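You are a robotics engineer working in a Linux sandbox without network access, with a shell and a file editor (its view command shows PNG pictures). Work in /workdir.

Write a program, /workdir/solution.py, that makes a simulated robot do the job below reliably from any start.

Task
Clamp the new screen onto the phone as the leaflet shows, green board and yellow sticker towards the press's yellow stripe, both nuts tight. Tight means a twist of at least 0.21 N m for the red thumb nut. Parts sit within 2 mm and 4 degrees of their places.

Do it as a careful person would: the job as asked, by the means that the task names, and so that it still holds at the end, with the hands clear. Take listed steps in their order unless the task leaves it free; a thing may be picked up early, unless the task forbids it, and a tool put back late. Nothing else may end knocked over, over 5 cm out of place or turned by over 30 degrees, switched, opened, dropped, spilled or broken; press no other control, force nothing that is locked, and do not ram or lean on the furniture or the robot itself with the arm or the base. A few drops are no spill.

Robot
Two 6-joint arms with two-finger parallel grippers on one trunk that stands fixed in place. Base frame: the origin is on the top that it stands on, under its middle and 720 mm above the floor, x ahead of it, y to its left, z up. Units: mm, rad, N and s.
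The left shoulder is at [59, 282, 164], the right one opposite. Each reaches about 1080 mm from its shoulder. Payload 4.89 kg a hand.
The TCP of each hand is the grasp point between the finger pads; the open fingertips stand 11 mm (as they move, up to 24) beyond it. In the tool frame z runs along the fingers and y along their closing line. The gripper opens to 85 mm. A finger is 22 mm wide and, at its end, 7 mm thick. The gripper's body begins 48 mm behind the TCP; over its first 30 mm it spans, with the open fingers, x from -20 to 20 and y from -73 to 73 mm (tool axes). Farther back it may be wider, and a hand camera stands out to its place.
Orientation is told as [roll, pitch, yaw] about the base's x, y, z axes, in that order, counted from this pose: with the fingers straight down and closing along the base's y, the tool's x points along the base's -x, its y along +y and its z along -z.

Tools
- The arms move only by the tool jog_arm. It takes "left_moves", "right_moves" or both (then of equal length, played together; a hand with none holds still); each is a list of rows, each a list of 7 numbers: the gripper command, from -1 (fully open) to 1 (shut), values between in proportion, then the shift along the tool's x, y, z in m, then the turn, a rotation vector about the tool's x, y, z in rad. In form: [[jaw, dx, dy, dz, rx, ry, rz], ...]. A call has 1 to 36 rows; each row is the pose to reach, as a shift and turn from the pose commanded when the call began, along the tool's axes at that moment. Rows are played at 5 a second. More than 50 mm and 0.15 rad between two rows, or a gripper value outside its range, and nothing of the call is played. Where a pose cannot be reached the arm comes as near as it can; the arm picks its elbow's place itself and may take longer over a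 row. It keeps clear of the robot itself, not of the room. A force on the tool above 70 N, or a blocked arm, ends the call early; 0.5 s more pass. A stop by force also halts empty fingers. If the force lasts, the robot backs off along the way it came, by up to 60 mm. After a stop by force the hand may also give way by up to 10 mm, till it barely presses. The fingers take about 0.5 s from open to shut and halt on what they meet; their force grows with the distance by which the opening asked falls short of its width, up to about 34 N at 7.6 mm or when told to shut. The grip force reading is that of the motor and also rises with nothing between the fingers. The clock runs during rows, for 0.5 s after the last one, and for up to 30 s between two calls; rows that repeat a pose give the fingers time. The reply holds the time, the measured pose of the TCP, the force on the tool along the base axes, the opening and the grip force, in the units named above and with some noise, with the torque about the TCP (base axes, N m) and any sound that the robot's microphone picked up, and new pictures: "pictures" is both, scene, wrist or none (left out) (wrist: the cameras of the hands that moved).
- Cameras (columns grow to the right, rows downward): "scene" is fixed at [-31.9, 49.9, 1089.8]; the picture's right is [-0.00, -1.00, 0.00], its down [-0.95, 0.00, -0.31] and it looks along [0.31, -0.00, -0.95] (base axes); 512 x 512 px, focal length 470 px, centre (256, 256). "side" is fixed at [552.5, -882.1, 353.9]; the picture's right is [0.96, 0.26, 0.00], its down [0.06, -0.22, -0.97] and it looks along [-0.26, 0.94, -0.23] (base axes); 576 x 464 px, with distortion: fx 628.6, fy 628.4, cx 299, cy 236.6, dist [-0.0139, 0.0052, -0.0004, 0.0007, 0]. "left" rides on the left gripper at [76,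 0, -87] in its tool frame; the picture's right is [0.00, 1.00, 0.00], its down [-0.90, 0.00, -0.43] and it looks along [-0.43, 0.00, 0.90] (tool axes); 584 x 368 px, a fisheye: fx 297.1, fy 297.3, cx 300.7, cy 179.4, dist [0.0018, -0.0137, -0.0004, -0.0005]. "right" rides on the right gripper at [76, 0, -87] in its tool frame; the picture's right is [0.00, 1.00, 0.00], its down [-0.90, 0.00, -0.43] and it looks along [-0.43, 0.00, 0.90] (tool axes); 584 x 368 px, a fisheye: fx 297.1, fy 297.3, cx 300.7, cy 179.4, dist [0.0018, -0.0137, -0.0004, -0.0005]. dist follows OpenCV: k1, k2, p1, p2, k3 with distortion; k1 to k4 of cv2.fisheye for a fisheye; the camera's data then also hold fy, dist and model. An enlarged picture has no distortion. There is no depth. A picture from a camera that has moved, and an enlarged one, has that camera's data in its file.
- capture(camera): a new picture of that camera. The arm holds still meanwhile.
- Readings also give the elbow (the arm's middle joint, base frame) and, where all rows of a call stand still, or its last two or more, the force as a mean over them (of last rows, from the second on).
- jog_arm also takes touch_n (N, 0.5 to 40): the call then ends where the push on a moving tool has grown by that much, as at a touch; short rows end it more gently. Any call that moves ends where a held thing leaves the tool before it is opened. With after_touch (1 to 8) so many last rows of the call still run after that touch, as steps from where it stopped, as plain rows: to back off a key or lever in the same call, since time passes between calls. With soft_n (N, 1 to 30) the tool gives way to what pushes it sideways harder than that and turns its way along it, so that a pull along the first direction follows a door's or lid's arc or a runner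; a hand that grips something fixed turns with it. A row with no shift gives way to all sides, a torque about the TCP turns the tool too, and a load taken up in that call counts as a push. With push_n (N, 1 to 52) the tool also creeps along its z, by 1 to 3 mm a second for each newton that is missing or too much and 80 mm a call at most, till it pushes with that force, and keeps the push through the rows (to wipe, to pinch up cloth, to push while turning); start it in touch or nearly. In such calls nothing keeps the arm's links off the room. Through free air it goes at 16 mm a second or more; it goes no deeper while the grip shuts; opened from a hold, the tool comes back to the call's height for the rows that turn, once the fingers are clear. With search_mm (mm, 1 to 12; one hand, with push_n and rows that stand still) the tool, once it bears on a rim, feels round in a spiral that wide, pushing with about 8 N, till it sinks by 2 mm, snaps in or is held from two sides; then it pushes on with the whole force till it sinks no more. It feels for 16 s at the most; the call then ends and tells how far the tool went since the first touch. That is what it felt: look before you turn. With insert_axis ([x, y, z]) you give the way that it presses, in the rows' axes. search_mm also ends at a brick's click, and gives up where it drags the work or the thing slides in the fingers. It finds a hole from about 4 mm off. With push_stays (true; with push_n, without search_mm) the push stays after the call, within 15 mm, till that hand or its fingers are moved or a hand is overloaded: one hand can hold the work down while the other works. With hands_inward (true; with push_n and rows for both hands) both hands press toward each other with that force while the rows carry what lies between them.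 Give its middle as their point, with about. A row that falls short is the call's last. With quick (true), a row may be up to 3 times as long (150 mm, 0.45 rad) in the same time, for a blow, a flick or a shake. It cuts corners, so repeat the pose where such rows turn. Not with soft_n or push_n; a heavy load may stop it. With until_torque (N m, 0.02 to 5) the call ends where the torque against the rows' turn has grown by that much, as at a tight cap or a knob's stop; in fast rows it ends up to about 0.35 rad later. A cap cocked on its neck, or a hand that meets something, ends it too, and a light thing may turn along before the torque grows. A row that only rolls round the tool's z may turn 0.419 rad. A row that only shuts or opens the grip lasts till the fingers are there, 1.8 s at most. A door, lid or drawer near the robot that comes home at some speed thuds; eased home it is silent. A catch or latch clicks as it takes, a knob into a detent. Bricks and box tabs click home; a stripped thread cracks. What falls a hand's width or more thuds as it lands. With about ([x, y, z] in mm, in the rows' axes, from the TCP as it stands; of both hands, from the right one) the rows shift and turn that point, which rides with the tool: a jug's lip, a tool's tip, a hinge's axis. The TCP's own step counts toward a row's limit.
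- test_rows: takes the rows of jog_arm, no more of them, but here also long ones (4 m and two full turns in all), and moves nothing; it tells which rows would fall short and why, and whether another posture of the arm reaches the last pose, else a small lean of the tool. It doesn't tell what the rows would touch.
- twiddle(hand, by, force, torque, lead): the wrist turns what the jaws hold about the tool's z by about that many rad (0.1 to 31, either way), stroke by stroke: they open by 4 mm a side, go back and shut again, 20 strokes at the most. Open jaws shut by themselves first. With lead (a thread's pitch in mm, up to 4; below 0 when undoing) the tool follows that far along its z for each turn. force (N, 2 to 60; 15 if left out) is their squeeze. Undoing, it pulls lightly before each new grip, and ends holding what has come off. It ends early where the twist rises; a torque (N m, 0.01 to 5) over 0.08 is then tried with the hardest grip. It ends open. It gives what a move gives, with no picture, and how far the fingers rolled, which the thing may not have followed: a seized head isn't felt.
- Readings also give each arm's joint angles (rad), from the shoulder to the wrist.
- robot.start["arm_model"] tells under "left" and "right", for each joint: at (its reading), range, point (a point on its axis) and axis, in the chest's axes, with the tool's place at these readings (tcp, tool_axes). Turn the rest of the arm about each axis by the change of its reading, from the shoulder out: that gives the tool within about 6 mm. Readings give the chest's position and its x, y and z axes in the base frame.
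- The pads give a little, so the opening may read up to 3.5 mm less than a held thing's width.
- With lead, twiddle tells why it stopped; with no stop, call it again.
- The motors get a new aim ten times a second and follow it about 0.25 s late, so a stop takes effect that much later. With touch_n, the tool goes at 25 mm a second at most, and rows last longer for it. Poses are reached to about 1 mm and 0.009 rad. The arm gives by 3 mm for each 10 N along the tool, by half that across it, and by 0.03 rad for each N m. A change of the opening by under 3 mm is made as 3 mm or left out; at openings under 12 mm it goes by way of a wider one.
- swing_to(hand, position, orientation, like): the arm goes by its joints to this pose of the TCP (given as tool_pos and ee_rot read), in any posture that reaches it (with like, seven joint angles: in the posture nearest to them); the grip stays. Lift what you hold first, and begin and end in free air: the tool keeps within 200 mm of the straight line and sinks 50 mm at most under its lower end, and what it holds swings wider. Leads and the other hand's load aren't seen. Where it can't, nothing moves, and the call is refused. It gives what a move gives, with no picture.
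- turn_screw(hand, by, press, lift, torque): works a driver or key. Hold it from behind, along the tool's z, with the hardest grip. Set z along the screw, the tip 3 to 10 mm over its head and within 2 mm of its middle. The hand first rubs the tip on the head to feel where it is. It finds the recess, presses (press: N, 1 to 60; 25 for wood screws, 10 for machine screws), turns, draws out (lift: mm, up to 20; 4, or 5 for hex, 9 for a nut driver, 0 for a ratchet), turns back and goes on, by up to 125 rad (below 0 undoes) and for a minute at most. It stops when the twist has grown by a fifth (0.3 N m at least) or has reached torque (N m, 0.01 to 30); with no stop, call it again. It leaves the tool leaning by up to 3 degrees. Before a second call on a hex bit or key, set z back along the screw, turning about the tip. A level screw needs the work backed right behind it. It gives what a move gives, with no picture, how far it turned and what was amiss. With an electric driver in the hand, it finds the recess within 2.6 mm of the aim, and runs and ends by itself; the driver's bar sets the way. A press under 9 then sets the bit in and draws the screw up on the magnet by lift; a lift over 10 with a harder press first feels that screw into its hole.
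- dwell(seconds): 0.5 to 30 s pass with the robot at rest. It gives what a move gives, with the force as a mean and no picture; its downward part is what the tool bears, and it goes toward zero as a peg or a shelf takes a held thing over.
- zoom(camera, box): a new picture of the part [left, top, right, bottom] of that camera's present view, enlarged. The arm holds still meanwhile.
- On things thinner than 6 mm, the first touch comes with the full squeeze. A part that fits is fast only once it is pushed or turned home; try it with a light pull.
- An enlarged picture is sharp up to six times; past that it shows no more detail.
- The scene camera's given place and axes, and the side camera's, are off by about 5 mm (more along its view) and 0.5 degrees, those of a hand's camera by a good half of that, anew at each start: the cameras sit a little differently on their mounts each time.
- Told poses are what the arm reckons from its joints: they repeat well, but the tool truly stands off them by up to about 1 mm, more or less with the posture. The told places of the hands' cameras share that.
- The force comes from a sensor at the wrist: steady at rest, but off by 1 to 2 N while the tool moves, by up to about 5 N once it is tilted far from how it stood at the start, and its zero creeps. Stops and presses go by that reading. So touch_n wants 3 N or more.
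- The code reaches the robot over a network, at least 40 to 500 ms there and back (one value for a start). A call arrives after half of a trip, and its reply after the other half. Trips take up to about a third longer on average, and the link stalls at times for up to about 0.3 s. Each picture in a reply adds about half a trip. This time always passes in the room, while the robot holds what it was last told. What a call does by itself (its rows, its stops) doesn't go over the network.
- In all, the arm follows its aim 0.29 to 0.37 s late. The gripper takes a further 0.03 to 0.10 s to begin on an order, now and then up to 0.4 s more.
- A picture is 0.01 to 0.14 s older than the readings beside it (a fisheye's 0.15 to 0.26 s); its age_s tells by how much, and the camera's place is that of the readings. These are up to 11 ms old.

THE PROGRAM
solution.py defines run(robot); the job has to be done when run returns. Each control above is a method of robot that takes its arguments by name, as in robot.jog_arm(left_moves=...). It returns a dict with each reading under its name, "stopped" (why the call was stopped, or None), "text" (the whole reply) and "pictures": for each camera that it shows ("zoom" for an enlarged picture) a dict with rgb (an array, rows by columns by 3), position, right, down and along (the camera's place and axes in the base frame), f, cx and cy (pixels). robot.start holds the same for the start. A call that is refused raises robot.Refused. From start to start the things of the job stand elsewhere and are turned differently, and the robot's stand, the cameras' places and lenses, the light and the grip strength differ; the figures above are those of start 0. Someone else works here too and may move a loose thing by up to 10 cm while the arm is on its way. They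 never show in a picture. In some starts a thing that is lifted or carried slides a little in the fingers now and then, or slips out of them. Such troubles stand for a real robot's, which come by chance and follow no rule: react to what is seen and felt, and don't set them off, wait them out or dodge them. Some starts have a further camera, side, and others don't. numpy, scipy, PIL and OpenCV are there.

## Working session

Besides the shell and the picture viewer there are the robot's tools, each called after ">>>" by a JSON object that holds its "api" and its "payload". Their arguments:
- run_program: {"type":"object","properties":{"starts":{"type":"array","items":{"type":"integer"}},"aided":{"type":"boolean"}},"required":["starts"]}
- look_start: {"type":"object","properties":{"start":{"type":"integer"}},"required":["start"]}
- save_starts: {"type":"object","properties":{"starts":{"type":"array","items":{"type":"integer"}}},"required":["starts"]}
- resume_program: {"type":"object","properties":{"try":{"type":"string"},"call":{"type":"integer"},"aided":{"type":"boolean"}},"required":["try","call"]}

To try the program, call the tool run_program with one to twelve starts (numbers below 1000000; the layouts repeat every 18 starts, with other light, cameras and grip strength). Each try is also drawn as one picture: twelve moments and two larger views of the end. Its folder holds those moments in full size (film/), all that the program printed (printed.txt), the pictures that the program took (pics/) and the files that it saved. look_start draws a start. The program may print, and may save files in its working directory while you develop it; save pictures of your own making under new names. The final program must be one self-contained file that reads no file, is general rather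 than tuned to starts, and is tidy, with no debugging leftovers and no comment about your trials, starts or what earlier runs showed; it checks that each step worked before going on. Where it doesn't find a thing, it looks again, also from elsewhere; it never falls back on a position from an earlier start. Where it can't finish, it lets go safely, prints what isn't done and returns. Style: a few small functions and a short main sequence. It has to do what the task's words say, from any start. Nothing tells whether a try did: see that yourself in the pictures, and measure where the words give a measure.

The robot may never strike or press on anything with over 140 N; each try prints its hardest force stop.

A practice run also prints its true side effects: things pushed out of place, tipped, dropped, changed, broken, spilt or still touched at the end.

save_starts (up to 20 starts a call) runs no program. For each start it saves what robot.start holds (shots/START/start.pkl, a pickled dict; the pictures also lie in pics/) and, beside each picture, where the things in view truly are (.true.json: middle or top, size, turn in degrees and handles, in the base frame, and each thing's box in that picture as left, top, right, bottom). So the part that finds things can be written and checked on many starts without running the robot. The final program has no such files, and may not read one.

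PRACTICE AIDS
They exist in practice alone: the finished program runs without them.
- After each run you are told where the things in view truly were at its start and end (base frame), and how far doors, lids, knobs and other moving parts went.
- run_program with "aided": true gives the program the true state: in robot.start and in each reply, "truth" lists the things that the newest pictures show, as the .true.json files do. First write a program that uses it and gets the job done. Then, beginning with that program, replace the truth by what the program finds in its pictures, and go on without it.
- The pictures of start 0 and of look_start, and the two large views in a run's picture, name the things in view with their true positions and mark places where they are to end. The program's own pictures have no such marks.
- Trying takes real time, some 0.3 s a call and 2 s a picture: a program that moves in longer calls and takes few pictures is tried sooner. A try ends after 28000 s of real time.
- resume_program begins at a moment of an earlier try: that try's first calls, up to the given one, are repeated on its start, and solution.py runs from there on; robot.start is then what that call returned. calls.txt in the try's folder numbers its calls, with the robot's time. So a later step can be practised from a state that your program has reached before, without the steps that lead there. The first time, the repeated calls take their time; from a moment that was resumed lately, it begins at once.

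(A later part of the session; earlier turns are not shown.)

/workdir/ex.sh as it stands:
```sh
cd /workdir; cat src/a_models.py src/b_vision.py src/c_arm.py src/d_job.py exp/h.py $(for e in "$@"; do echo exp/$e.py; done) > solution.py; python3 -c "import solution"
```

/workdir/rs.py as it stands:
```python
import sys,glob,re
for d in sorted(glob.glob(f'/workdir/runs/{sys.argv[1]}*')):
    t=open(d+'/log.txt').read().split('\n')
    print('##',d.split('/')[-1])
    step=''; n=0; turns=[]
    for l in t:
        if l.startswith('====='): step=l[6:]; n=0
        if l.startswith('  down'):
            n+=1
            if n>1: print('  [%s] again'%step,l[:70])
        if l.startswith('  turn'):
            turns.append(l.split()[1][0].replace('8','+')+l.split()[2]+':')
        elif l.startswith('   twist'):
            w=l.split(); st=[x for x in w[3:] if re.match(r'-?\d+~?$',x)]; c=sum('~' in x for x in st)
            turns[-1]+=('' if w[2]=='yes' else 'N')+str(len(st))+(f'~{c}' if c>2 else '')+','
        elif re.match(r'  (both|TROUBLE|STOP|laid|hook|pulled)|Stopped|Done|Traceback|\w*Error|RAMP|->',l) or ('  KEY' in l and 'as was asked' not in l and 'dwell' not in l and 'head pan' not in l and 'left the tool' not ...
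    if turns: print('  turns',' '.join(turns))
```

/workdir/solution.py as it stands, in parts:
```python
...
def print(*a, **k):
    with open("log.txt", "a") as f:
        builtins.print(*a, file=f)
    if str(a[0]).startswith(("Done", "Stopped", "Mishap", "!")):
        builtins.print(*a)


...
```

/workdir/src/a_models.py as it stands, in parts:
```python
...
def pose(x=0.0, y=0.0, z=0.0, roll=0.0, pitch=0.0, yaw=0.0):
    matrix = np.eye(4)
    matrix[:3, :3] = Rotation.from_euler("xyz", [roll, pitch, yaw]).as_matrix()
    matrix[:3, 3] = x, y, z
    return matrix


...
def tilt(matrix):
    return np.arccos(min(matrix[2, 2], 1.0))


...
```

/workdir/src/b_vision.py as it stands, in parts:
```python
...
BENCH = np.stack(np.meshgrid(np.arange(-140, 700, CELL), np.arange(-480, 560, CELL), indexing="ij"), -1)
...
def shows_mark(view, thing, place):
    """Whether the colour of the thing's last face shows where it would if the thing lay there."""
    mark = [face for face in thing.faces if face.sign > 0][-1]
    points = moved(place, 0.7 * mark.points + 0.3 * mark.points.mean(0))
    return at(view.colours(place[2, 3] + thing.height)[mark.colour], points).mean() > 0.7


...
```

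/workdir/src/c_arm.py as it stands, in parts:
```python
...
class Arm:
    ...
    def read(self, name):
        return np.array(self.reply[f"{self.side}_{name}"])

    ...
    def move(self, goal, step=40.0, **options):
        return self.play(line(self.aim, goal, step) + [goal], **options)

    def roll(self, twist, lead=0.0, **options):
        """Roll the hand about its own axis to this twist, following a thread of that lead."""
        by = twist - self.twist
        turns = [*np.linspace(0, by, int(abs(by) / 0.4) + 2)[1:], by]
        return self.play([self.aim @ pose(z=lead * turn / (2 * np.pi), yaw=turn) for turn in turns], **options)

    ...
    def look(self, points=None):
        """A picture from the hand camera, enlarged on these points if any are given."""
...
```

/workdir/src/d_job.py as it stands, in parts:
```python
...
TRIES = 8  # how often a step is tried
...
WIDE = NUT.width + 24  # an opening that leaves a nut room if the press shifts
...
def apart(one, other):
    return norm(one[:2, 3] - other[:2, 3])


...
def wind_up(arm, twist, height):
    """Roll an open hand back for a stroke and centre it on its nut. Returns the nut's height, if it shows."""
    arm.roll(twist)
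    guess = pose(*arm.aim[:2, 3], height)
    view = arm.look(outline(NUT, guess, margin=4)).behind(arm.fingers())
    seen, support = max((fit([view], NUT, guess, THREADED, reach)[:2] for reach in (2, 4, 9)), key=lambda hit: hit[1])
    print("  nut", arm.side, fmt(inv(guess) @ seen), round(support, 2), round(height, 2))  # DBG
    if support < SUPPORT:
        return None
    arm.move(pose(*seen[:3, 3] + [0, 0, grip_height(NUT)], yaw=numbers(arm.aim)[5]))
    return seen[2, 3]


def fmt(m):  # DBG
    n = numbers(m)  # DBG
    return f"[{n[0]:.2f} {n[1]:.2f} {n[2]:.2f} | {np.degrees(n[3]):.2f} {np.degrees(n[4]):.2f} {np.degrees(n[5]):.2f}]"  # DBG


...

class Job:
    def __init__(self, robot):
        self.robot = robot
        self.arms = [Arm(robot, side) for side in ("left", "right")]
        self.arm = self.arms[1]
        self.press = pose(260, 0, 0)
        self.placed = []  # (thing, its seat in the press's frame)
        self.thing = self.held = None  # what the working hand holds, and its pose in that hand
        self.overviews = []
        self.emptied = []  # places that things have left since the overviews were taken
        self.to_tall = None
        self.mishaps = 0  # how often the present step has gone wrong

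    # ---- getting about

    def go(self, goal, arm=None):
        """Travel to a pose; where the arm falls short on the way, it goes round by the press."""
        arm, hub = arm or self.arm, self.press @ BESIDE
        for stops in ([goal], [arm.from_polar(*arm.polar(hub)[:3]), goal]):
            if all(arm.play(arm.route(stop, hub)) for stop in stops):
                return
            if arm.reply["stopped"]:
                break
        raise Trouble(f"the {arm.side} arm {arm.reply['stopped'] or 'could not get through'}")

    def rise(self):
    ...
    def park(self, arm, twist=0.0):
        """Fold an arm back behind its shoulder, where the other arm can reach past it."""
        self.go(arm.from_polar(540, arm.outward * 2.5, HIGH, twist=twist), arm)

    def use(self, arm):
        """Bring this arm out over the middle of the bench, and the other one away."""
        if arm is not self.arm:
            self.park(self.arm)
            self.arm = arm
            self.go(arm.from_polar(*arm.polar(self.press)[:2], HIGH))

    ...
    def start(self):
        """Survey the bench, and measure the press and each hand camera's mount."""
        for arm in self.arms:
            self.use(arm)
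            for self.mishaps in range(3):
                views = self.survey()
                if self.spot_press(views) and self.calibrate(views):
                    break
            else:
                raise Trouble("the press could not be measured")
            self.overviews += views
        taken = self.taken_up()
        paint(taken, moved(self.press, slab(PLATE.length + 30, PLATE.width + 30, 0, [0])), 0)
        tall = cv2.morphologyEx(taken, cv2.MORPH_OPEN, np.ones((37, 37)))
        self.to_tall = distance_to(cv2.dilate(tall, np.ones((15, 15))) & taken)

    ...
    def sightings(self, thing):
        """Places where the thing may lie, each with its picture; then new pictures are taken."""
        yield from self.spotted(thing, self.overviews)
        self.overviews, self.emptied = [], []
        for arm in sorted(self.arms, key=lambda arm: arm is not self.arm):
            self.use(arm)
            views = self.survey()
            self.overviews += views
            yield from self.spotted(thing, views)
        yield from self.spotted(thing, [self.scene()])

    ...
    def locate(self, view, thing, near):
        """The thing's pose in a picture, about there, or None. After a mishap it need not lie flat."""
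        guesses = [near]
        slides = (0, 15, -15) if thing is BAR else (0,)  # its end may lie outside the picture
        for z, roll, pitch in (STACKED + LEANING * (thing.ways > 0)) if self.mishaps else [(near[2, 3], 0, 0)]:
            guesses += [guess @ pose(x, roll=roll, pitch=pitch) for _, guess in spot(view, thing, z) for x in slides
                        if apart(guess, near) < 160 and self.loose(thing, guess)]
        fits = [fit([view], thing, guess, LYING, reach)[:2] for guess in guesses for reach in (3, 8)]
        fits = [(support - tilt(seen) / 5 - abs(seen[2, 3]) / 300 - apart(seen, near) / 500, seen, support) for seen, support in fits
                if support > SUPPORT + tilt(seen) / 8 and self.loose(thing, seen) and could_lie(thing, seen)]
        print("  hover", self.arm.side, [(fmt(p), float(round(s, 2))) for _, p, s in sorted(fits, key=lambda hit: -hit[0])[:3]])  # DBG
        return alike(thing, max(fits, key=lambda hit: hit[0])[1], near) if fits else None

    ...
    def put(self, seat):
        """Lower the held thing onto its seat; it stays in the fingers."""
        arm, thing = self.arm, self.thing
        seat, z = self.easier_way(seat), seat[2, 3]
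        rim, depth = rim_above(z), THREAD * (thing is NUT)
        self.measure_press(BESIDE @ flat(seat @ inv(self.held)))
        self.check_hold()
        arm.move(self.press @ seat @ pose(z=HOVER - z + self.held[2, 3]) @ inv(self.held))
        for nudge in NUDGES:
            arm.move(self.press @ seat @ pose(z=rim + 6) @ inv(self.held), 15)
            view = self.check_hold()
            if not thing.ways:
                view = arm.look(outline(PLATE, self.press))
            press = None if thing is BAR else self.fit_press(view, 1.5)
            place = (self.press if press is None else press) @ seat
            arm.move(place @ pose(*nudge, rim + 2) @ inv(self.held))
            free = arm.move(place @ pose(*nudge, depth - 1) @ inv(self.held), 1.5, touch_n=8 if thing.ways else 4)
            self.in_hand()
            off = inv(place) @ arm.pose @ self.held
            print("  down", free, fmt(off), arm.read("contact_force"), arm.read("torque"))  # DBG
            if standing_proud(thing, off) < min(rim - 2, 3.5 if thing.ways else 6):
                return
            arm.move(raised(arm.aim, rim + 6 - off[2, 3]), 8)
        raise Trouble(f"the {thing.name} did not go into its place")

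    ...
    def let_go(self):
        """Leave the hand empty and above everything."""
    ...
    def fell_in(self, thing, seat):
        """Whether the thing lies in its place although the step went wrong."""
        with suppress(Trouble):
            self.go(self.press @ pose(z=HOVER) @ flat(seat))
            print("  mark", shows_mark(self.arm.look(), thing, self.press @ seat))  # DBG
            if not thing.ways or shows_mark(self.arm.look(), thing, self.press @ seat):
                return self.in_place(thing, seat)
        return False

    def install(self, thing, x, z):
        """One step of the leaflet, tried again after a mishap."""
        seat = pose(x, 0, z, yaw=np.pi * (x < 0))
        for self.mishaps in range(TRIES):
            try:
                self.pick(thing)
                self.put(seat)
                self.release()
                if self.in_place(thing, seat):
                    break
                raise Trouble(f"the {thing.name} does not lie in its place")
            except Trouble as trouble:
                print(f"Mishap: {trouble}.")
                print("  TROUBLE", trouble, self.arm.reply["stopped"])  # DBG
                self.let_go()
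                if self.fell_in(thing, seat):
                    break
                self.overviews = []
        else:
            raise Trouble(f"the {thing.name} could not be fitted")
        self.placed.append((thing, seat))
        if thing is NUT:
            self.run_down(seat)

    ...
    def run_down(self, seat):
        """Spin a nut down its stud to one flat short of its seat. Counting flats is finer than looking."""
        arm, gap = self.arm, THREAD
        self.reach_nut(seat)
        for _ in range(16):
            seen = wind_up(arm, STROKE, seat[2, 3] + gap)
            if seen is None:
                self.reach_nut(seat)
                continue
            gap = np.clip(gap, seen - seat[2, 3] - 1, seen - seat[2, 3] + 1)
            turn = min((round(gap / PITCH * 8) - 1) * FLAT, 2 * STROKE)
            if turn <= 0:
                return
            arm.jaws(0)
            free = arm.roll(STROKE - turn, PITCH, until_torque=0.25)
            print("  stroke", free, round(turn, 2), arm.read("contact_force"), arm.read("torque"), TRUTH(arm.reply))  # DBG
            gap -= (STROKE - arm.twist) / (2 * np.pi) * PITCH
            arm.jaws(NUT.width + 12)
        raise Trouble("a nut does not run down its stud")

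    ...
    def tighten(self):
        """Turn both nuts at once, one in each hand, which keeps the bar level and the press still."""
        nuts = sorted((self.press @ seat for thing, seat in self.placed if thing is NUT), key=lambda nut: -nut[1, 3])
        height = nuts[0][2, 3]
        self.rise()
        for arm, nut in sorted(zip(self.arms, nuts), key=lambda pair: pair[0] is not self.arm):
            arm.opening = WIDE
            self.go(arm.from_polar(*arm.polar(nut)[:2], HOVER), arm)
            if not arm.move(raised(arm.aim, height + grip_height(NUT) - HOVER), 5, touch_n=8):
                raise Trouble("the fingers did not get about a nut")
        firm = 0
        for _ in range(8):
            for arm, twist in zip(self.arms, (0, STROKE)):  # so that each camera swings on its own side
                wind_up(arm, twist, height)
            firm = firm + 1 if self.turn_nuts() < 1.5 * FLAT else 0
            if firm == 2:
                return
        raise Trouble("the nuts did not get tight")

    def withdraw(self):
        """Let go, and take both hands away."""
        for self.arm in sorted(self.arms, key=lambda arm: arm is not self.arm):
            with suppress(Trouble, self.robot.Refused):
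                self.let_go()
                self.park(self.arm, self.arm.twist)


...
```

```bash
cd /workdir && python3 - <<'E'
p='src/d_job.py'; s=open(p).read()
def rep(a,b):
    global s
    assert s.count(a)==1,(s.count(a),a)
    s=s.replace(a,b)
rep('''        fits = [(support - tilt(seen) / 5 - abs(seen[2, 3]) / 300 - apart(seen, near) / 500, seen, support) for seen, support in fits
                if support''','''        fits = [(support - tilt(seen) / 5 - abs(seen[2, 3]) / 300 - apart(seen, near) / 500, seen)
                for seen, support in fits
                if support''')
rep('''[(fmt(p), float(round(s, 2))) for _, p, s in sorted(fits''','''[(fmt(p), float(round(s, 2))) for s, p in sorted(fits''')
rep('''            free = arm.move(place @ pose(*nudge, depth - 1)''','''            arm.move(place @ pose(*nudge, depth - 1)''')
rep('''print("  down", free, ''','''print("  down", not arm.reply["stopped"], ''')
rep('''            free = arm.roll(''','''            arm.roll(''')
rep('''print("  stroke", free, ''','''print("  stroke", not arm.reply["stopped"], ''')
rep('''            print("  mark", shows_mark(self.arm.look(), thing, self.press @ seat))  # DBG
''','')
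rep('''            for self.mishaps in range(3):
                views''','''            for attempt in range(3):
                self.mishaps = attempt
                views''')
rep('''        for self.mishaps in range(TRIES):
            try:''','''        for attempt in range(TRIES):
            self.mishaps = attempt
            try:''')
rep('''        for self.arm in sorted(self.arms, key=lambda arm: arm is not self.arm):
            with suppress(Trouble, self.robot.Refused):
                self.let_go()
                self.park(self.arm, self.arm.twist)''','''        for arm in self.working_first():
            self.arm = arm
            with suppress(Trouble, self.robot.Refused):
                self.let_go()
                self.park(arm, arm.twist)''')
rep('''        for arm in sorted(self.arms, key=lambda arm: arm is not self.arm):
            self.use(arm)''','''        for arm in self.working_first():
            self.use(arm)''')
rep('''        for arm, nut in sorted(zip(self.arms, nuts), key=lambda pair: pair[0] is not self.arm):
            arm.opening = WIDE''','''        for arm in self.working_first():
            nut, arm.opening = nuts[self.arms.index(arm)], WIDE''')
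rep('''    # ---- getting about
''','''    # ---- getting about

    def working_first(self):
        return sorted(self.arms, key=lambda arm: arm is not self.arm)
''')
rep('''        self.press = pose(260, 0, 0)
''','''        self.press = pose(260, 0, 0)  # the bench in front of the robot, to steer by till the press is seen
''')
rep('''        self.to_tall = None
''','''        self.to_tall = None  # over BENCH, the distance to the nearest big thing
''')
rep('''class Job:
''','''class Job:
    """The two arms, and what is known of the bench and of the work done so far."""

''')
open(p,'w').write(s)
E
cat > final.sh <<'E'
cd /workdir; cat src/a_models.py src/b_vision.py src/c_arm.py src/d_job.py | grep -v "# DBG" | python3 -c "
import sys,re
open('/workdir/solution.py','w').write(re.sub(r'\n{4,}','\n\n\n',sys.stdin.read()))"; python3 -c "import solution"
E
bash final.sh; wc solution.py; awk 'length>120{print FILENAME": "FNR": "length}' solution.py; python3 -m pyflakes solution.py 2>&1 | head; cp solution.py final_v1.py; bash ex.sh
```

```text
 1097  6616 52635 solution.py
python3.13: No module named pyflakes
```

>>> {"api": "run_program", "payload": {"starts": [49,52,53,54,55,56,57,58,59,60,61,62]}}

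```text
start 49: the program ran to its end; ended at 1137 s after 572 calls; force stops 0; side effects: none; picture: runs/066_start49/film.png
truly, at the start (base frame, mm): red press pad middle [153.0, 288.0, 3.0], turned 43.0 degrees; white phone body middle [331.0, 277.0, 4.0], turned 158.0 degrees; new phone screen middle [462.0, 60.0, 10.0], turned -90.0 degrees; blue press pad middle [148.0, -138.0, 3.0], turned 149.0 degrees; gold pressure bar middle [373.0, 10.0, 5.0], turned -97.0 degrees; white collar middle [544.0, -181.0, 5.0], turned -20.0 degrees; white collar middle [121.0, 66.0, 5.0], turned -35.0 degrees; red thumb nut middle [301.0, -142.0, 8.0], turned 93.0 degrees; red thumb nut middle [342.0, -210.0, 8.0], turned -129.0 degrees; screen press leaflet middle [617.0, 68.0, 133.0], turned -94.0 degrees; screen rest middle [462.0, 60.0, 4.0], turned -90.0 degrees; black thumb nut middle [423.0, -280.0, 8.0], turned -90.0 degrees; keypad mobile leaflet middle [509.0, 790.0, 133.0], turned -90.0 degrees; orange ringer middle [300.0, 595.0, 3.0], turned -90.0 degrees; small white monitor middle [505.0, -385.0, 43.0], turned -90.0 degrees; black thumb nut middle [365.0, -280.0, 8.0], turned -90.0 degrees
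truly, at the end (base frame, mm): red press pad middle [271.0, 59.0, 19.0], turned -90.0 degrees; white phone body middle [271.0, 60.0, 26.0], turned -90.0 degrees; new phone screen middle [271.0, 60.0, 30.0], turned -90.0 degrees; blue press pad middle [271.0, 59.0, 35.0], turned 90.0 degrees; gold pressure bar middle [271.0, 60.0, 43.0], turned -90.0 degrees; white collar middle [271.0, -26.0, 52.0], turned -156.0 degrees; white collar middle [271.0, 146.0, 52.0], turned -51.0 degrees; red thumb nut middle [271.0, -26.0, 64.0], turned 167.0 degrees; red thumb nut middle [271.0, 146.0, 64.0], turned -48.0 degrees
Mishap: the red pad needs a better grip.
Mishap: the pressure bar is not in the fingers.
Done: the screen is clamped and both nuts are tight.

start 52: the program ran to its end; ended at 1302 s after 633 calls; force stops 1, the hardest at 70 N; side effects: none; picture: runs/066_start52/film.png
truly, at the start (base frame, mm): red press pad middle [195.0, 366.0, 3.0], turned -21.0 degrees; white phone body middle [476.0, 389.0, 4.0], turned 89.0 degrees; new phone screen middle [477.0, 107.0, 10.0], turned -90.0 degrees; blue press pad middle [148.0, -52.0, 3.0], turned -103.0 degrees; gold pressure bar middle [384.0, 70.0, 5.0], turned 89.0 degrees; white collar middle [390.0, -70.0, 5.0], turned -86.0 degrees; white collar middle [347.0, -98.0, 5.0], turned 61.0 degrees; red thumb nut middle [119.0, 148.0, 8.0], turned -147.0 degrees; red thumb nut middle [281.0, -141.0, 8.0], turned 108.0 degrees; screen press leaflet middle [620.0, 142.0, 133.0], turned -90.0 degrees; screen rest middle [477.0, 107.0, 4.0], turned -90.0 degrees; small white monitor middle [505.0, -335.0, 43.0], turned -90.0 degrees; black thumb nut middle [423.0, -230.0, 8.0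], turned -90.0 degrees; black thumb nut middle [365.0, -230.0, 8.0], turned -90.0 degrees; short orange spacer middle [430.0, -307.0, 10.0], turned -90.0 degrees; monitor rest middle [505.0, -335.0, 9.0], turned -90.0 degrees
truly, at the end (base frame, mm): red press pad middle [271.0, 110.0, 19.0], turned 90.0 degrees; white phone body middle [271.0, 110.0, 26.0], turned -90.0 degrees; new phone screen middle [271.0, 110.0, 30.0], turned -90.0 degrees; blue press pad middle [271.0, 109.0, 35.0], turned -90.0 degrees; gold pressure bar middle [271.0, 110.0, 43.0], turned 90.0 degrees; white collar middle [271.0, 24.0, 52.0], turned 122.0 degrees; white collar middle [271.0, 195.0, 52.0], turned 119.0 degrees; red thumb nut middle [271.0, 24.0, 64.0], turned -161.0 degrees; red thumb nut middle [271.0, 196.0, 64.0], turned -105.0 degrees
Mishap: the red pad needs a better grip.
Mishap: the fingers missed the red pad.
Mishap: the left arm stopped in row 5 (left hand): the held thing left the tool; the commanded pose is now the measured one.
Done: the screen is clamped and both nuts are tight.

start 53: the program ran to its end; ended at 1459 s after 607 calls; force stops 0; side effects: none; picture: runs/066_start53/film.png
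truly, at the start (base frame, mm): red press pad middle [81.0, 165.0, 3.0], turned 88.0 degrees; white phone body middle [320.0, 259.0, 4.0], turned -171.0 degrees; new phone screen middle [454.0, 82.0, 10.0], turned -88.0 degrees; blue press pad middle [218.0, -153.0, 3.0], turned 0.0 degrees; gold pressure bar middle [373.0, -37.0, 5.0], turned -95.0 degrees; white collar middle [176.0, -234.0, 5.0], turned 42.0 degrees; white collar middle [124.0, 43.0, 5.0], turned -21.0 degrees; red thumb nut middle [467.0, -206.0, 8.0], turned -51.0 degrees; red thumb nut middle [369.0, -200.0, 8.0], turned 36.0 degrees; screen press leaflet middle [623.0, -11.0, 133.0], turned -91.0 degrees; screen rest middle [454.0, 82.0, 4.0], turned -88.0 degrees; black thumb nut middle [423.0, -280.0, 8.0], turned -90.0 degrees; small white monitor middle [505.0, -385.0, 43.0], turned -90.0 degrees; black thumb nut middle [365.0, -280.0, 8.0], turned -90.0 degrees; short orange spacer middle [430.0, -357.0, 10.0], turned -90.0 degrees; monitor rest middle [505.0, -385.0, 9.0], turned -90.0 degrees
truly, at the end (base frame, mm): red press pad middle [271.0, 60.0, 19.0], turned 90.0 degrees; white phone body middle [271.0, 59.0, 26.0], turned -90.0 degrees; new phone screen middle [271.0, 60.0, 30.0], turned -90.0 degrees; blue press pad middle [271.0, 59.0, 35.0], turned 90.0 degrees; gold pressure bar middle [271.0, 60.0, 43.0], turned -90.0 degrees; white collar middle [270.0, 145.0, 52.0], turned -155.0 degrees; white collar middle [271.0, -27.0, 52.0], turned -171.0 degrees; red thumb nut middle [271.0, -27.0, 64.0], turned 174.0 degrees; red thumb nut middle [270.0, 145.0, 64.0], turned 107.0 degrees
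Mishap: the right arm stopped in row 10 (right hand): the held thing left the tool; the commanded pose is now the measured one.
Mishap: the left arm stopped in row 4 (left hand): the held thing left the tool; the commanded pose is now the measured one.
Mishap: the left arm stopped in row 7 (left hand): the held thing left the tool; the commanded pose is now the measured one.
Mishap: the screen is not in the fingers.
Done: the screen is clamped and both nuts are tight.

start 54: the program ran to its end; ended at 1470 s after 587 calls; force stops 0; side effects: none; picture: runs/066_start54/film.png
truly, at the start (base frame, mm): red press pad middle [136.0, 119.0, 3.0], turned 15.0 degrees; white phone body middle [415.0, 293.0, 4.0], turned -160.0 degrees; new phone screen middle [474.0, 66.0, 10.0], turned -89.0 degrees; blue press pad middle [303.0, -157.0, 3.0], turned -74.0 degrees; gold pressure bar middle [382.0, 63.0, 5.0], turned -84.0 degrees; white collar middle [388.0, -180.0, 5.0], turned 31.0 degrees; white collar middle [173.0, -42.0, 5.0], turned 117.0 degrees; red thumb nut middle [521.0, -155.0, 8.0], turned 83.0 degrees; red thumb nut middle [386.0, -127.0, 8.0], turned -69.0 degrees; screen press leaflet middle [627.0, 135.0, 133.0], turned -91.0 degrees; black thumb nut middle [423.0, -280.0, 8.0], turned -90.0 degrees; small white monitor middle [505.0, -385.0, 43.0], turned -90.0 degrees; black thumb nut middle [365.0, -280.0, 8.0], turned -90.0 degrees; short orange spacer middle [430.0, -357.0, 10.0], turned -90.0 degrees; monitor rest middle [505.0, -385.0, 9.0], turned -90.0 degrees; long black spacer middle [430.0, -425.0, 28.0], turned -90.0 degrees
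truly, at the end (base frame, mm): red press pad middle [271.0, 59.0, 19.0], turned 90.0 degrees; white phone body middle [272.0, 59.0, 26.0], turned -90.0 degrees; new phone screen middle [271.0, 59.0, 30.0], turned -90.0 degrees; blue press pad middle [272.0, 60.0, 35.0], turned -90.0 degrees; gold pressure bar middle [272.0, 60.0, 43.0], turned -90.0 degrees; white collar middle [272.0, 146.0, 52.0], turned 61.0 degrees; white collar middle [271.0, -26.0, 52.0], turned -67.0 degrees; red thumb nut middle [271.0, 145.0, 64.0], turned 121.0 degrees; red thumb nut middle [271.0, -27.0, 64.0], turned -32.0 degrees
Mishap: the blue pad is not in the fingers.
Mishap: the right arm stopped in row 7 (right hand): the held thing left the tool; the commanded pose is now the measured one.
Mishap: the fingers met something beside the blue pad.
Done: the screen is clamped and both nuts are tight.

start 55: the program ran to its end; ended at 1018 s after 526 calls; force stops 0; side effects: none; picture: runs/066_start55/film.png
truly, at the start (base frame, mm): red press pad middle [92.0, 172.0, 3.0], turned 124.0 degrees; white phone body middle [307.0, 189.0, 4.0], turned -171.0 degrees; new phone screen middle [418.0, 16.0, 10.0], turned -93.0 degrees; blue press pad middle [98.0, -126.0, 3.0], turned -66.0 degrees; gold pressure bar middle [327.0, 9.0, 5.0], turned -93.0 degrees; white collar middle [340.0, -131.0, 5.0], turned 58.0 degrees; white collar middle [403.0, -218.0, 5.0], turned -81.0 degrees; red thumb nut middle [185.0, -174.0, 8.0], turned -113.0 degrees; red thumb nut middle [285.0, -177.0, 8.0], turned -58.0 degrees; screen press leaflet middle [574.0, 10.0, 133.0], turned -90.0 degrees; small white monitor middle [455.0, -435.0, 43.0], turned -90.0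 degrees; monitor rest middle [455.0, -435.0, 9.0], turned -90.0 degrees; black thumb nut middle [373.0, -330.0, 8.0], turned -90.0 degrees; short orange spacer middle [380.0, -407.0, 10.0], turned -90.0 degrees; long black spacer middle [380.0, -475.0, 28.0], turned -90.0 degrees; black thumb nut middle [315.0, -330.0, 8.0], turned -90.0 degrees
truly, at the end (base frame, mm): red press pad middle [215.0, 10.0, 19.0], turned 88.0 degrees; white phone body middle [215.0, 10.0, 26.0], turned -92.0 degrees; new phone screen middle [215.0, 10.0, 30.0], turned -92.0 degrees; blue press pad middle [216.0, 10.0, 35.0], turned -92.0 degrees; gold pressure bar middle [215.0, 11.0, 43.0], turned -92.0 degrees; white collar middle [219.0, 96.0, 52.0], turned 86.0 degrees; white collar middle [212.0, -75.0, 52.0], turned 144.0 degrees; red thumb nut middle [212.0, -76.0, 64.0], turned 104.0 degrees; red thumb nut middle [218.0, 96.0, 64.0], turned 45.0 degrees
Done: the screen is clamped and both nuts are tight.

start 56: the program ran to its end; ended at 1534 s after 605 calls; force stops 0; side effects: none; picture: runs/066_start56/film.png
truly, at the start (base frame, mm): red press pad middle [42.0, 244.0, 3.0], turned 162.0 degrees; white phone body middle [326.0, 254.0, 4.0], turned -165.0 degrees; new phone screen middle [420.0, -31.0, 10.0], turned -99.0 degrees; blue press pad middle [97.0, -158.0, 3.0], turned 73.0 degrees; gold pressure bar middle [323.0, 35.0, 5.0], turned -95.0 degrees; white collar middle [354.0, -225.0, 5.0], turned 172.0 degrees; white collar middle [109.0, 74.0, 5.0], turned 108.0 degrees; red thumb nut middle [321.0, -159.0, 8.0], turned -93.0 degrees; red thumb nut middle [417.0, -247.0, 8.0], turned -122.0 degrees; screen press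 leaflet middle [583.0, -82.0, 133.0], turned -89.0 degrees; small white monitor middle [455.0, -435.0, 43.0], turned -90.0 degrees; black thumb nut middle [373.0, -330.0, 8.0], turned -90.0 degrees; monitor rest middle [455.0, -435.0, 9.0], turned -90.0 degrees; short orange spacer middle [380.0, -407.0, 10.0], turned -90.0 degrees; black thumb nut middle [315.0, -330.0, 8.0], turned -90.0 degrees; long black spacer middle [380.0, -475.0, 28.0], turned -90.0 degrees
truly, at the end (base frame, mm): red press pad middle [221.0, 10.0, 19.0], turned 90.0 degrees; white phone body middle [221.0, 10.0, 26.0], turned -90.0 degrees; new phone screen middle [221.0, 10.0, 30.0], turned -90.0 degrees; blue press pad middle [220.0, 10.0, 35.0], turned 90.0 degrees; gold pressure bar middle [220.0, 10.0, 43.0], turned -90.0 degrees; white collar middle [221.0, 96.0, 52.0], turned -143.0 degrees; white collar middle [220.0, -76.0, 52.0], turned -42.0 degrees; red thumb nut middle [220.0, -76.0, 64.0], turned -108.0 degrees; red thumb nut middle [221.0, 96.0, 64.0], turned -66.0 degrees
Mishap: the left arm stopped in row 9 (left hand): the held thing left the tool; the commanded pose is now the measured one.
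Mishap: the screen is not in the fingers.
Mishap: the left arm stopped in row 5 (left hand): the held thing left the tool; the commanded pose is now the measured one.
Mishap: the pressure bar is not in the fingers.
Done: the screen is clamped and both nuts are tight.

start 57: the program ran to its end; ended at 948 s after 472 calls; force stops 0; side effects: none; picture: runs/066_start57/film.png
truly, at the start (base frame, mm): red press pad middle [274.0, 212.0, 3.0], turned 95.0 degrees; white phone body middle [435.0, 291.0, 4.0], turned 143.0 degrees; new phone screen middle [466.0, -11.0, 10.0], turned -93.0 degrees; blue press pad middle [283.0, -194.0, 3.0], turned -83.0 degrees; gold pressure bar middle [368.0, -21.0, 5.0], turned -93.0 degrees; white collar middle [492.0, -148.0, 5.0], turned -131.0 degrees; white collar middle [410.0, -265.0, 5.0], turned 163.0 degrees; red thumb nut middle [412.0, -194.0, 8.0], turned -14.0 degrees; red thumb nut middle [35.0, -89.0, 8.0], turned 58.0 degrees; screen press leaflet middle [623.0, 48.0, 133.0], turned -89.0 degrees; small white monitor middle [505.0, -435.0, 43.0], turned -90.0 degrees; monitor rest middle [505.0, -435.0, 9.0], turned -90.0 degrees; black thumb nut middle [423.0, -330.0, 8.0], turned -90.0 degrees; short orange spacer middle [430.0, -407.0, 10.0], turned -90.0 degrees; long black spacer middle [430.0, -475.0, 28.0], turned -90.0 degrees; black thumb nut middle [365.0, -330.0, 8.0], turned -90.0 degrees
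truly, at the end (base frame, mm): red press pad middle [271.0, 10.0, 19.0], turned 90.0 degrees; white phone body middle [271.0, 10.0, 26.0], turned -90.0 degrees; new phone screen middle [271.0, 10.0, 30.0], turned -90.0 degrees; blue press pad middle [271.0, 10.0, 35.0], turned -90.0 degrees; gold pressure bar middle [271.0, 10.0, 43.0], turned -90.0 degrees; white collar middle [271.0, -76.0, 52.0], turned 112.0 degrees; white collar middle [270.0, 96.0, 52.0], turned -158.0 degrees; red thumb nut middle [270.0, -76.0, 64.0], turned 47.0 degrees; red thumb nut middle [271.0, 96.0, 64.0], turned -25.0 degrees
Done: the screen is clamped and both nuts are tight.

start 58: the program ran to its end; ended at 1011 s after 498 calls; force stops 0; side effects: none; picture: runs/066_start58/film.png
truly, at the start (base frame, mm): red press pad middle [75.0, 137.0, 3.0], turned -51.0 degrees; white phone body middle [367.0, 285.0, 4.0], turned -67.0 degrees; new phone screen middle [423.0, -19.0, 10.0], turned -89.0 degrees; blue press pad middle [107.0, -113.0, 3.0], turned -86.0 degrees; gold pressure bar middle [342.0, 161.0, 5.0], turned 178.0 degrees; white collar middle [371.0, 92.0, 5.0], turned 42.0 degrees; white collar middle [319.0, 73.0, 5.0], turned 157.0 degrees; red thumb nut middle [414.0, -214.0, 8.0], turned 76.0 degrees; red thumb nut middle [353.0, -158.0, 8.0], turned 17.0 degrees; screen press leaflet middle [575.0, -16.0, 133.0], turned -93.0 degrees; black thumb nut middle [373.0, -330.0, 8.0], turned -90.0 degrees
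truly, at the end (base frame, mm): red press pad middle [221.0, 10.0, 19.0], turned -90.0 degrees; white phone body middle [221.0, 10.0, 26.0], turned -90.0 degrees; new phone screen middle [221.0, 10.0, 30.0], turned -90.0 degrees; blue press pad middle [221.0, 10.0, 35.0], turned -90.0 degrees; gold pressure bar middle [221.0, 11.0, 43.0], turned 90.0 degrees; white collar middle [221.0, 96.0, 52.0], turned -169.0 degrees; white collar middle [221.0, -76.0, 52.0], turned -24.0 degrees; red thumb nut middle [221.0, 96.0, 64.0], turned 111.0 degrees; red thumb nut middle [221.0, -76.0, 64.0], turned 71.0 degrees
Done: the screen is clamped and both nuts are tight.

start 59: the program ran to its end; ended at 1013 s after 487 calls; force stops 0; side effects: none; picture: runs/066_start59/film.png
truly, at the start (base frame, mm): red press pad middle [101.0, 166.0, 3.0], turned -79.0 degrees; white phone body middle [276.0, 273.0, 4.0], turned 94.0 degrees; new phone screen middle [465.0, 82.0, 10.0], turned -89.0 degrees; blue press pad middle [96.0, -140.0, 3.0], turned 51.0 degrees; gold pressure bar middle [382.0, 198.0, 5.0], turned -87.0 degrees; white collar middle [437.0, -107.0, 5.0], turned -117.0 degrees; white collar middle [325.0, -216.0, 5.0], turned -153.0 degrees; red thumb nut middle [361.0, -59.0, 8.0], turned 80.0 degrees; red thumb nut middle [368.0, 52.0, 8.0], turned 159.0 degrees; screen press leaflet middle [614.0, -3.0, 133.0], turned -92.0 degrees; black thumb nut middle [423.0, -280.0, 8.0], turned -90.0 degrees; small white monitor middle [505.0, -385.0, 43.0], turned -90.0 degrees; black thumb nut middle [365.0, -280.0, 8.0], turned -90.0 degrees; short orange spacer middle [430.0, -357.0, 10.0], turned -90.0 degrees; monitor rest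 middle [505.0, -385.0, 9.0], turned -90.0 degrees; gold board clamp middle [305.0, -280.0, 4.0], turned -90.0 degrees
truly, at the end (base frame, mm): red press pad middle [271.0, 60.0, 19.0], turned -90.0 degrees; white phone body middle [271.0, 59.0, 26.0], turned -90.0 degrees; new phone screen middle [271.0, 60.0, 30.0], turned -91.0 degrees; blue press pad middle [271.0, 59.0, 35.0], turned 89.0 degrees; gold pressure bar middle [271.0, 60.0, 43.0], turned -91.0 degrees; white collar middle [270.0, -26.0, 52.0], turned 121.0 degrees; white collar middle [271.0, 145.0, 52.0], turned -78.0 degrees; red thumb nut middle [270.0, -27.0, 64.0], turned 135.0 degrees; red thumb nut middle [271.0, 145.0, 64.0], turned -61.0 degrees
Done: the screen is clamped and both nuts are tight.

start 60: the program ran to its end; ended at 1021 s after 524 calls; force stops 0; side effects: none; picture: runs/066_start60/film.png
truly, at the start (base frame, mm): red press pad middle [174.0, 305.0, 3.0], turned 120.0 degrees; white phone body middle [94.0, -58.0, 4.0], turned 84.0 degrees; new phone screen middle [358.0, -91.0, 10.0], turned -95.0 degrees; blue press pad middle [161.0, -192.0, 3.0], turned 22.0 degrees; gold pressure bar middle [350.0, 218.0, 5.0], turned -152.0 degrees; white collar middle [144.0, 138.0, 5.0], turned 122.0 degrees; white collar middle [25.0, -199.0, 5.0], turned -74.0 degrees; red thumb nut middle [279.0, -145.0, 8.0], turned -124.0 degrees; red thumb nut middle [429.0, -20.0, 8.0], turned -16.0 degrees; screen press leaflet middle [571.0, -28.0, 133.0], turned -91.0 degrees; black thumb nut middle [373.0, -330.0, 8.0], turned -90.0 degrees; small white monitor middle [455.0, -435.0, 43.0], turned -90.0 degrees; black thumb nut middle [315.0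, -330.0, 8.0], turned -90.0 degrees; monitor rest middle [455.0, -435.0, 9.0], turned -90.0 degrees; short orange spacer middle [380.0, -407.0, 10.0], turned -90.0 degrees; screen press middle [222.0, 10.0, 37.0], turned -90.0 degrees
truly, at the end (base frame, mm): red press pad middle [221.0, 10.0, 19.0], turned 90.0 degrees; white phone body middle [221.0, 10.0, 26.0], turned -90.0 degrees; new phone screen middle [221.0, 11.0, 30.0], turned -90.0 degrees; blue press pad middle [221.0, 10.0, 35.0], turned 90.0 degrees; gold pressure bar middle [220.0, 11.0, 43.0], turned 90.0 degrees; white collar middle [221.0, 96.0, 52.0], turned -67.0 degrees; white collar middle [221.0, -76.0, 52.0], turned 151.0 degrees; red thumb nut middle [221.0, -76.0, 64.0], turned 84.0 degrees; red thumb nut middle [221.0, 96.0, 64.0], turned 37.0 degrees
Mishap: the red pad needs a better grip.
Done: the screen is clamped and both nuts are tight.

start 61: the program ran to its end; ended at 897 s after 496 calls; force stops 0; side effects: none; picture: runs/066_start61/film.png
truly, at the start (base frame, mm): red press pad middle [245.0, 274.0, 3.0], turned -60.0 degrees; white phone body middle [162.0, 69.0, 4.0], turned 79.0 degrees; new phone screen middle [460.0, 63.0, 10.0], turned -87.0 degrees; blue press pad middle [266.0, -162.0, 3.0], turned 109.0 degrees; gold pressure bar middle [361.0, -20.0, 5.0], turned -90.0 degrees; white collar middle [426.0, -91.0, 5.0], turned 88.0 degrees; white collar middle [44.0, -114.0, 5.0], turned -26.0 degrees; red thumb nut middle [365.0, -167.0, 8.0], turned 46.0 degrees; red thumb nut middle [441.0, -170.0, 8.0], turned -167.0 degrees; small white monitor middle [505.0, -385.0, 43.0], turned -90.0 degrees; black thumb nut middle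 [423.0, -280.0, 8.0], turned -90.0 degrees; monitor rest middle [505.0, -385.0, 9.0], turned -90.0 degrees; short orange spacer middle [430.0, -357.0, 10.0], turned -90.0 degrees; black thumb nut middle [365.0, -280.0, 8.0], turned -90.0 degrees; screen press leaflet middle [613.0, 69.0, 133.0], turned -92.0 degrees; long black spacer middle [430.0, -425.0, 28.0], turned -90.0 degrees
truly, at the end (base frame, mm): red press pad middle [271.0, 59.0, 19.0], turned -90.0 degrees; white phone body middle [271.0, 60.0, 26.0], turned -90.0 degrees; new phone screen middle [271.0, 60.0, 30.0], turned -90.0 degrees; blue press pad middle [271.0, 60.0, 35.0], turned 90.0 degrees; gold pressure bar middle [270.0, 59.0, 43.0], turned -90.0 degrees; white collar middle [272.0, 146.0, 52.0], turned -137.0 degrees; white collar middle [271.0, -26.0, 52.0], turned -176.0 degrees; red thumb nut middle [271.0, 146.0, 64.0], turned -168.0 degrees; red thumb nut middle [271.0, -26.0, 64.0], turned -107.0 degrees
Done: the screen is clamped and both nuts are tight.

start 62: the program ran to its end; ended at 1044 s after 508 calls; force stops 0; side effects: none; picture: runs/066_start62/film.png
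truly, at the start (base frame, mm): red press pad middle [89.0, 177.0, 3.0], turned 127.0 degrees; white phone body middle [274.0, 265.0, 4.0], turned 93.0 degrees; new phone screen middle [452.0, 97.0, 10.0], turned -92.0 degrees; blue press pad middle [271.0, -158.0, 3.0], turned -82.0 degrees; gold pressure bar middle [375.0, 59.0, 5.0], turned -93.0 degrees; white collar middle [173.0, -140.0, 5.0], turned -40.0 degrees; white collar middle [91.0, 39.0, 5.0], turned -71.0 degrees; red thumb nut middle [487.0, -245.0, 8.0], turned 162.0 degrees; red thumb nut middle [347.0, -159.0, 8.0], turned 32.0 degrees; screen press leaflet middle [605.0, 55.0, 133.0], turned -89.0 degrees; black thumb nut middle [423.0, -280.0, 8.0], turned -90.0 degrees; small white monitor middle [505.0, -385.0, 43.0], turned -90.0 degrees; black thumb nut middle [365.0, -280.0, 8.0], turned -90.0 degrees; short orange spacer middle [430.0, -357.0, 10.0], turned -90.0 degrees; monitor rest middle [505.0, -385.0, 9.0], turned -90.0 degrees; gold board clamp middle [305.0, -280.0, 4.0], turned -90.0 degrees
truly, at the end (base frame, mm): red press pad middle [271.0, 59.0, 19.0], turned 90.0 degrees; white phone body middle [271.0, 60.0, 26.0], turned -90.0 degrees; new phone screen middle [271.0, 60.0, 30.0], turned -91.0 degrees; blue press pad middle [271.0, 59.0, 35.0], turned -90.0 degrees; gold pressure bar middle [270.0, 59.0, 43.0], turned -90.0 degrees; white collar middle [270.0, -26.0, 52.0], turned 156.0 degrees; white collar middle [271.0, 146.0, 52.0], turned 66.0 degrees; red thumb nut middle [271.0, 145.0, 64.0], turned 72.0 degrees; red thumb nut middle [270.0, -27.0, 64.0], turned 112.0 degrees
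Mishap: the thumb nut is not in the fingers.
Done: the screen is clamped and both nuts are tight.
```

```bash
cd /workdir; python3 rs.py 066 | grep -v "both\|KEY.*thud\|TROUBLE the .* arm stopped\|^Done" | cut -c1-140 | head -90
```

```text
## 066_start49
[red pad 148.3]  plan right 38 -48
[red pad 148.3]  TROUBLE the red pad needs a better grip None
[red pad 148.3]  laid [363.00 180.00 22.00 | 0.00 -0.29 -0.11] [0.  0.  8.9]
[pressure bar 554.3]  STOP 243 jog_arm stopped in row 5 (right hand): the held thing left the tool; the commanded pose is now the measured o
[pressure bar 554.3]  TROUBLE the pressure bar is not in the fingers None
## 066_start52
[red pad 151.1]  TROUBLE the red pad needs a better grip None
[red pad 151.1]  laid [412.40 240.60 33.90 | 0.00 -0.63 -0.57] [-0.1 -0.5 -0.6]
[red pad 151.1]  laid [393.40 260.10 20.70 | -0.11 -0.17 -0.52] [-0.7 -0.1  7. ]
[red pad 151.1]  STOP 97 jog_arm stopped in row 1 (left hand): the force on the tool passed its limit at 70 N (the readings are from after t
[red pad 151.1]  KEY 97 jog_arm stopped in row 1 (left hand) the force on the tool passed its limit at 70 N (the readings are from after the
[red pad 151.1]  TROUBLE the fingers missed the red pad None
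  [red pad 151.1] again   down True [-1.92 0.09 -0.96 | -0.05 -0.02 -0.17] [-0.1 -0.7  2.7] [0
[phone body 438.6]  STOP 169 jog_arm stopped in row 5 (left hand): the held thing left the tool; the commanded pose is now the measured one
[phone body 438.6]  plan left 58 -30
  [pressure bar 690.1] again   down False [-0.40 -0.28 10.13 | -0.06 -0.13 0.01] [ 0.   0.  -2.2] [
  [pressure bar 690.1] again   down False [0.70 0.61 36.10 | -0.06 -0.03 0.01] [ 0.1 -0.4 -2.4] [-0
  [pressure bar 690.1] again   down True [-0.86 -0.55 -0.23 | 0.21 -0.29 0.03] [-0.2  0.7  0.4] [ 0
  [collar 822.7] again   down False [-0.22 -0.00 24.86 | 0.20 -1.31 -0.06] [ 0.1 -0.7 -0.2] [
  [collar 822.7] again   down True [1.59 0.42 -1.99 | 0.06 0.90 -0.02] [ 0.4 -0.3  1.8] [-0.0
  [thumb nut 872.2] again   down False [-0.21 -0.09 7.89 | -0.11 -0.03 -0.01] [ 0.3 -0.4  0.4] [
## 066_start53
[red pad 153.4]  STOP 57 jog_arm stopped in row 10 (right hand): the held thing left the tool; the commanded pose is now the measured one
[red pad 153.4]  plan left 57 48
[red pad 153.4]  plan left 37 15
[phone body 335.5]  STOP 119 jog_arm stopped in row 4 (left hand): the held thing left the tool; the commanded pose is now the measured one
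[phone body 335.5]  STOP 146 jog_arm stopped in row 7 (left hand): the held thing left the tool; the commanded pose is now the measured one
[screen 614.4]  STOP 203 jog_arm stopped in row 5 (left hand): the held thing left the tool; the commanded pose is now the measured one
[screen 614.4]  TROUBLE the screen is not in the fingers None
## 066_start54
[blue pad 388.7]  STOP 154 jog_arm stopped in row 6 (right hand): the held thing left the tool; the commanded pose is now the measured one
[blue pad 388.7]  TROUBLE the blue pad is not in the fingers stopped in row 6 (right hand): the held thing left the tool; the commanded pose
[blue pad 388.7]  plan right 64 0
[blue pad 388.7]  plan right 31 0
[blue pad 388.7]  STOP 192 jog_arm stopped in row 7 (right hand): the held thing left the tool; the commanded pose is now the measured one
[blue pad 388.7]  plan right 80 30
[blue pad 388.7]  plan right 70 15
[blue pad 388.7]  hook [-0.27 0.23 -0.04 | 0.11 -0.11 0.17] [ 1.5 -0.7  1.2]
[blue pad 388.7]  pulled [-0.92 -129.83 0.36 | 0.11 -0.11 0.17] [0.8 1.  2.7]
[blue pad 388.7]  TROUBLE the fingers met something beside the blue pad None
## 066_start55
  [pressure bar 405.5] again   down False [0.15 0.13 10.42 | 0.23 -0.14 0.26] [ 0.   0.4 -2.2] [-0.
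  [pressure bar 405.5] again   down False [0.56 0.46 35.75 | 0.31 -0.11 -0.21] [ 0.2  0.2 -2.2] [-0
  [pressure bar 405.5] again   down False [-0.27 -0.07 8.05 | -0.06 -1.89 -0.18] [ 0.6  0.  -2.3] [
  [pressure bar 405.5] again   down True [0.25 0.71 -0.01 | 0.21 -0.19 -0.02] [1. 0. 0.] [-0.05  0.
## 066_start56
[phone body 225.0]  STOP 91 jog_arm stopped in row 9 (left hand): the held thing left the tool; the commanded pose is now the measured one
[phone body 225.0]  plan left 38 30
[screen 433.8]  STOP 148 jog_arm stopped in row 6 (left hand): the held thing left the tool; the commanded pose is now the measured one
[screen 433.8]  TROUBLE the screen is not in the fingers stopped in row 6 (left hand): the held thing left the tool; the commanded pose is n
[screen 433.8]  plan left 94 0
[screen 433.8]  plan left 61 0
[blue pad 629.2]  STOP 206 jog_arm stopped in row 5 (left hand): the held thing left the tool; the commanded pose is now the measured one
[pressure bar 794.7]  STOP 264 jog_arm stopped in row 5 (right hand): the held thing left the tool; the commanded pose is now the measured o
[pressure bar 794.7]  TROUBLE the pressure bar is not in the fingers None
## 066_start57
## 066_start58
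## 066_start59
  [collar 521.1] again   down True [-0.14 0.61 -0.43 | 0.20 0.56 -0.16] [-0.3 -0.8  2.4] [ 0.
## 066_start60
[red pad 147.6]  TROUBLE the red pad needs a better grip None
[red pad 147.6]  laid [330.50 62.50 28.40 | 0.06 -0.11 90.18] [ 0.2 -0.2 -0.8]
  [thumb nut 564.0] again   down False [-0.44 0.09 15.89 | 0.10 0.12 0.18] [ 0.2  1.8 -1.4] [-0.
  [thumb nut 564.0] again   down False [-0.49 0.53 7.62 | -0.20 0.14 -0.21] [-0.3  0.3  0.4] [-0
## 066_start61
  [pressure bar 338.3] again   down False [-0.33 0.03 35.07 | 0.29 -0.05 -0.40] [ 0.8 -0.4 -1.9] [-
  [pressure bar 338.3] again   down False [1.84 -0.34 35.90 | -0.29 -0.08 0.11] [ 0.2  0.6 -1.5] [-
  [pressure bar 338.3] again   down True [-1.34 0.00 -0.13 | -0.08 -0.30 0.08] [-0.2  0.4 -0.3] [-0
## 066_start62
[thumb nut 492.5]  STOP 239 jog_arm stopped in row 5 (right hand): the held thing left the tool; the commanded pose is now the measured one
[thumb nut 492.5]  TROUBLE the thumb nut is not in the fingers None
```

```bash
cd /workdir && sed -n '/===== red pad/,/===== phone/p' runs/066_start52/log.txt | cut -c1-220 | head -50
```

```text
===== red pad 151.1
saved 0 at call 44
  sighting [196.00 366.00 0.00 | 0.00 0.00 160.00] 0.85
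  plan right 4 0
  hover right [('[196.85 366.52 0.16 | -0.01 -0.06 159.27]', 1.0), ('[196.85 366.52 0.16 | -0.01 -0.07 159.27]', 1.0), ('[196.85 366.52 0.16 | -0.02 -0.07 159.27]', 1.0)]
  low [196.63 366.48 -0.08 | -0.00 -0.12 159.39] 1.0
  grip [-0.27 -0.10 -21.18 | -0.12 -0.01 -0.01] 55.6 28.5 [ 0.   0.1 -0.1]
  in hand [-0.36 -0.03 -20.95 | -0.09 0.00 -0.07] 0.94 55.6 
  press [0.21 0.07 -0.21 | -0.02 -0.07 0.02] 0.7
  in hand [-3.15 0.03 -22.52 | 0.78 34.26 0.38] 0.88 56.0 multi
Mishap: the red pad needs a better grip.
  TROUBLE the red pad needs a better grip None
  KEY 63 jog_arm stopped in row 24 (right hand) the force on the tool changed by as much as was asked; the commanded pose now lies on the row's line, as far along as the tool got
  laid [412.40 240.60 33.90 | 0.00 -0.63 -0.57] [-0.1 -0.5 -0.6]
  laid [393.40 260.10 20.70 | -0.11 -0.17 -0.52] [-0.7 -0.1  7. ]
  sighting [392.00 260.00 0.00 | 0.00 0.00 0.00] 0.81
  plan left 24 0
  hover left [('[391.27 260.28 0.21 | 0.12 0.26 -0.93]', 1.0), ('[391.27 260.28 0.21 | 0.12 0.26 -0.93]', 1.0), ('[391.27 260.28 0.21 | 0.12 0.26 -0.93]', 1.0)]
  low [387.59 263.52 0.44 | 0.06 0.13 -0.54] 1.0
  STOP 97 jog_arm stopped in row 1 (left hand): the force on the tool passed its limit at 70 N (the readings are from after the stop); the commanded pose is now the measured one
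  KEY 97 jog_arm stopped in row 1 (left hand) the force on the tool passed its limit at 70 N (the readings are from after the stop); the commanded pose is now the measured one
  grip [-1.52 -2.49 -29.34 | -0.51 0.02 0.20] 0.0 0.1 [0.1 0.8 0.3]
Mishap: the fingers missed the red pad.
  TROUBLE the fingers missed the red pad None
  sighting [316.00 294.00 0.00 | 0.00 0.00 0.00] 0.88
  plan right 21 15
  hover right [('[317.67 295.15 -0.02 | -0.11 0.03 178.29]', 1.0), ('[317.69 295.15 0.08 | 0.11 -0.11 -1.71]', 1.0), ('[317.69 295.15 0.09 | 0.11 -0.11 -1.70]', 1.0)]
  low [318.00 294.93 0.15 | 0.05 0.21 -1.66] 1.0
  grip [15.44 0.07 -21.90 | 0.45 0.04 -179.96] 56.0 28.4 [-0.1 -0.4  3. ]
  in hand [15.32 -0.04 -21.72 | 0.45 0.06 -179.96] 0.91 56.0 
  press [0.04 0.16 -0.29 | -0.02 -0.07 -0.02] 0.75
  in hand [15.43 -0.08 -21.90 | 0.44 0.14 -179.92] 0.81 55.6 
  in hand [17.08 -0.08 -22.88 | 0.42 0.02 -179.94] 0.8 55.6 
  press [-0.32 -0.44 0.09 | -0.02 -0.02 0.05] 0.83
  KEY 136 jog_arm stopped in row 8 (right hand) the force on the tool changed by as much as was asked; the commanded pose now lies on the row's line, as far along as the tool got
  in hand [17.18 -0.08 -23.11 | 0.42 -0.02 -179.95] 0.79 56.0 
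  down False [-0.55 0.28 16.95 | -0.17 -0.55 0.05] [0.  1.  0.3] [ 0.01 -0.01 -0.01]
  in hand [15.43 -0.10 -22.03 | 0.40 0.09 -179.95] 0.89 56.0 
  press [-0.38 -0.31 -0.02 | -0.03 -0.01 -0.03] 0.85
  in hand [17.13 -0.06 -22.93 | 0.50 -0.18 -179.96] 0.72 56.0 
  down True [-1.92 0.09 -0.96 | -0.05 -0.02 -0.17] [-0.1 -0.7  2.7] [0.05 0.07 0.14]
  press [-0.18 -0.36 0.05 | 0.00 -0.04 -0.03] 0.78
  seated [1.00 0.15 0.04 | 0.03 0.75 -0.25] 0.83
===== phone body 438.6
```

```bash
cd /workdir && sed -n 88,102p runs/066_start52/calls.txt; ls runs/066_start52/pics | grep png | sed -n 18,36p | tr '\n' ' '; grep -n "STOP 97" runs/066_start52/log.txt | cut -c1-400
```

```text
88 270.7 s jog_arm
89 274.4 s jog_arm
90 274.5 s test_rows
91 276.8 s jog_arm
92 276.9 s capture
93 297.3 s jog_arm
94 297.3 s zoom
95 298.6 s jog_arm
96 300.7 s jog_arm
97 302.0 s jog_arm
98 303.7 s jog_arm
99 305.6 s jog_arm
100 311.2 s jog_arm
101 313.3 s jog_arm
102 313.4 s capture
062_zoom.png 066_right.png 068_zoom.png 073_zoom.png 078_zoom.png 079_zoom.png 098_right.png 101_right.png 105_right.png 120_left.png 123_zoom.png 132_left.png 135_left.png 138_left.png 153_right.png 156_zoom.png 160_zoom.png 164_zoom.png 165_zoom.png 30:  STOP 97 jog_arm stopped in row 1 (left hand): the force on the tool passed its limit at 70 N (the readings are from after the stop); the commanded pose is now the measured one
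```

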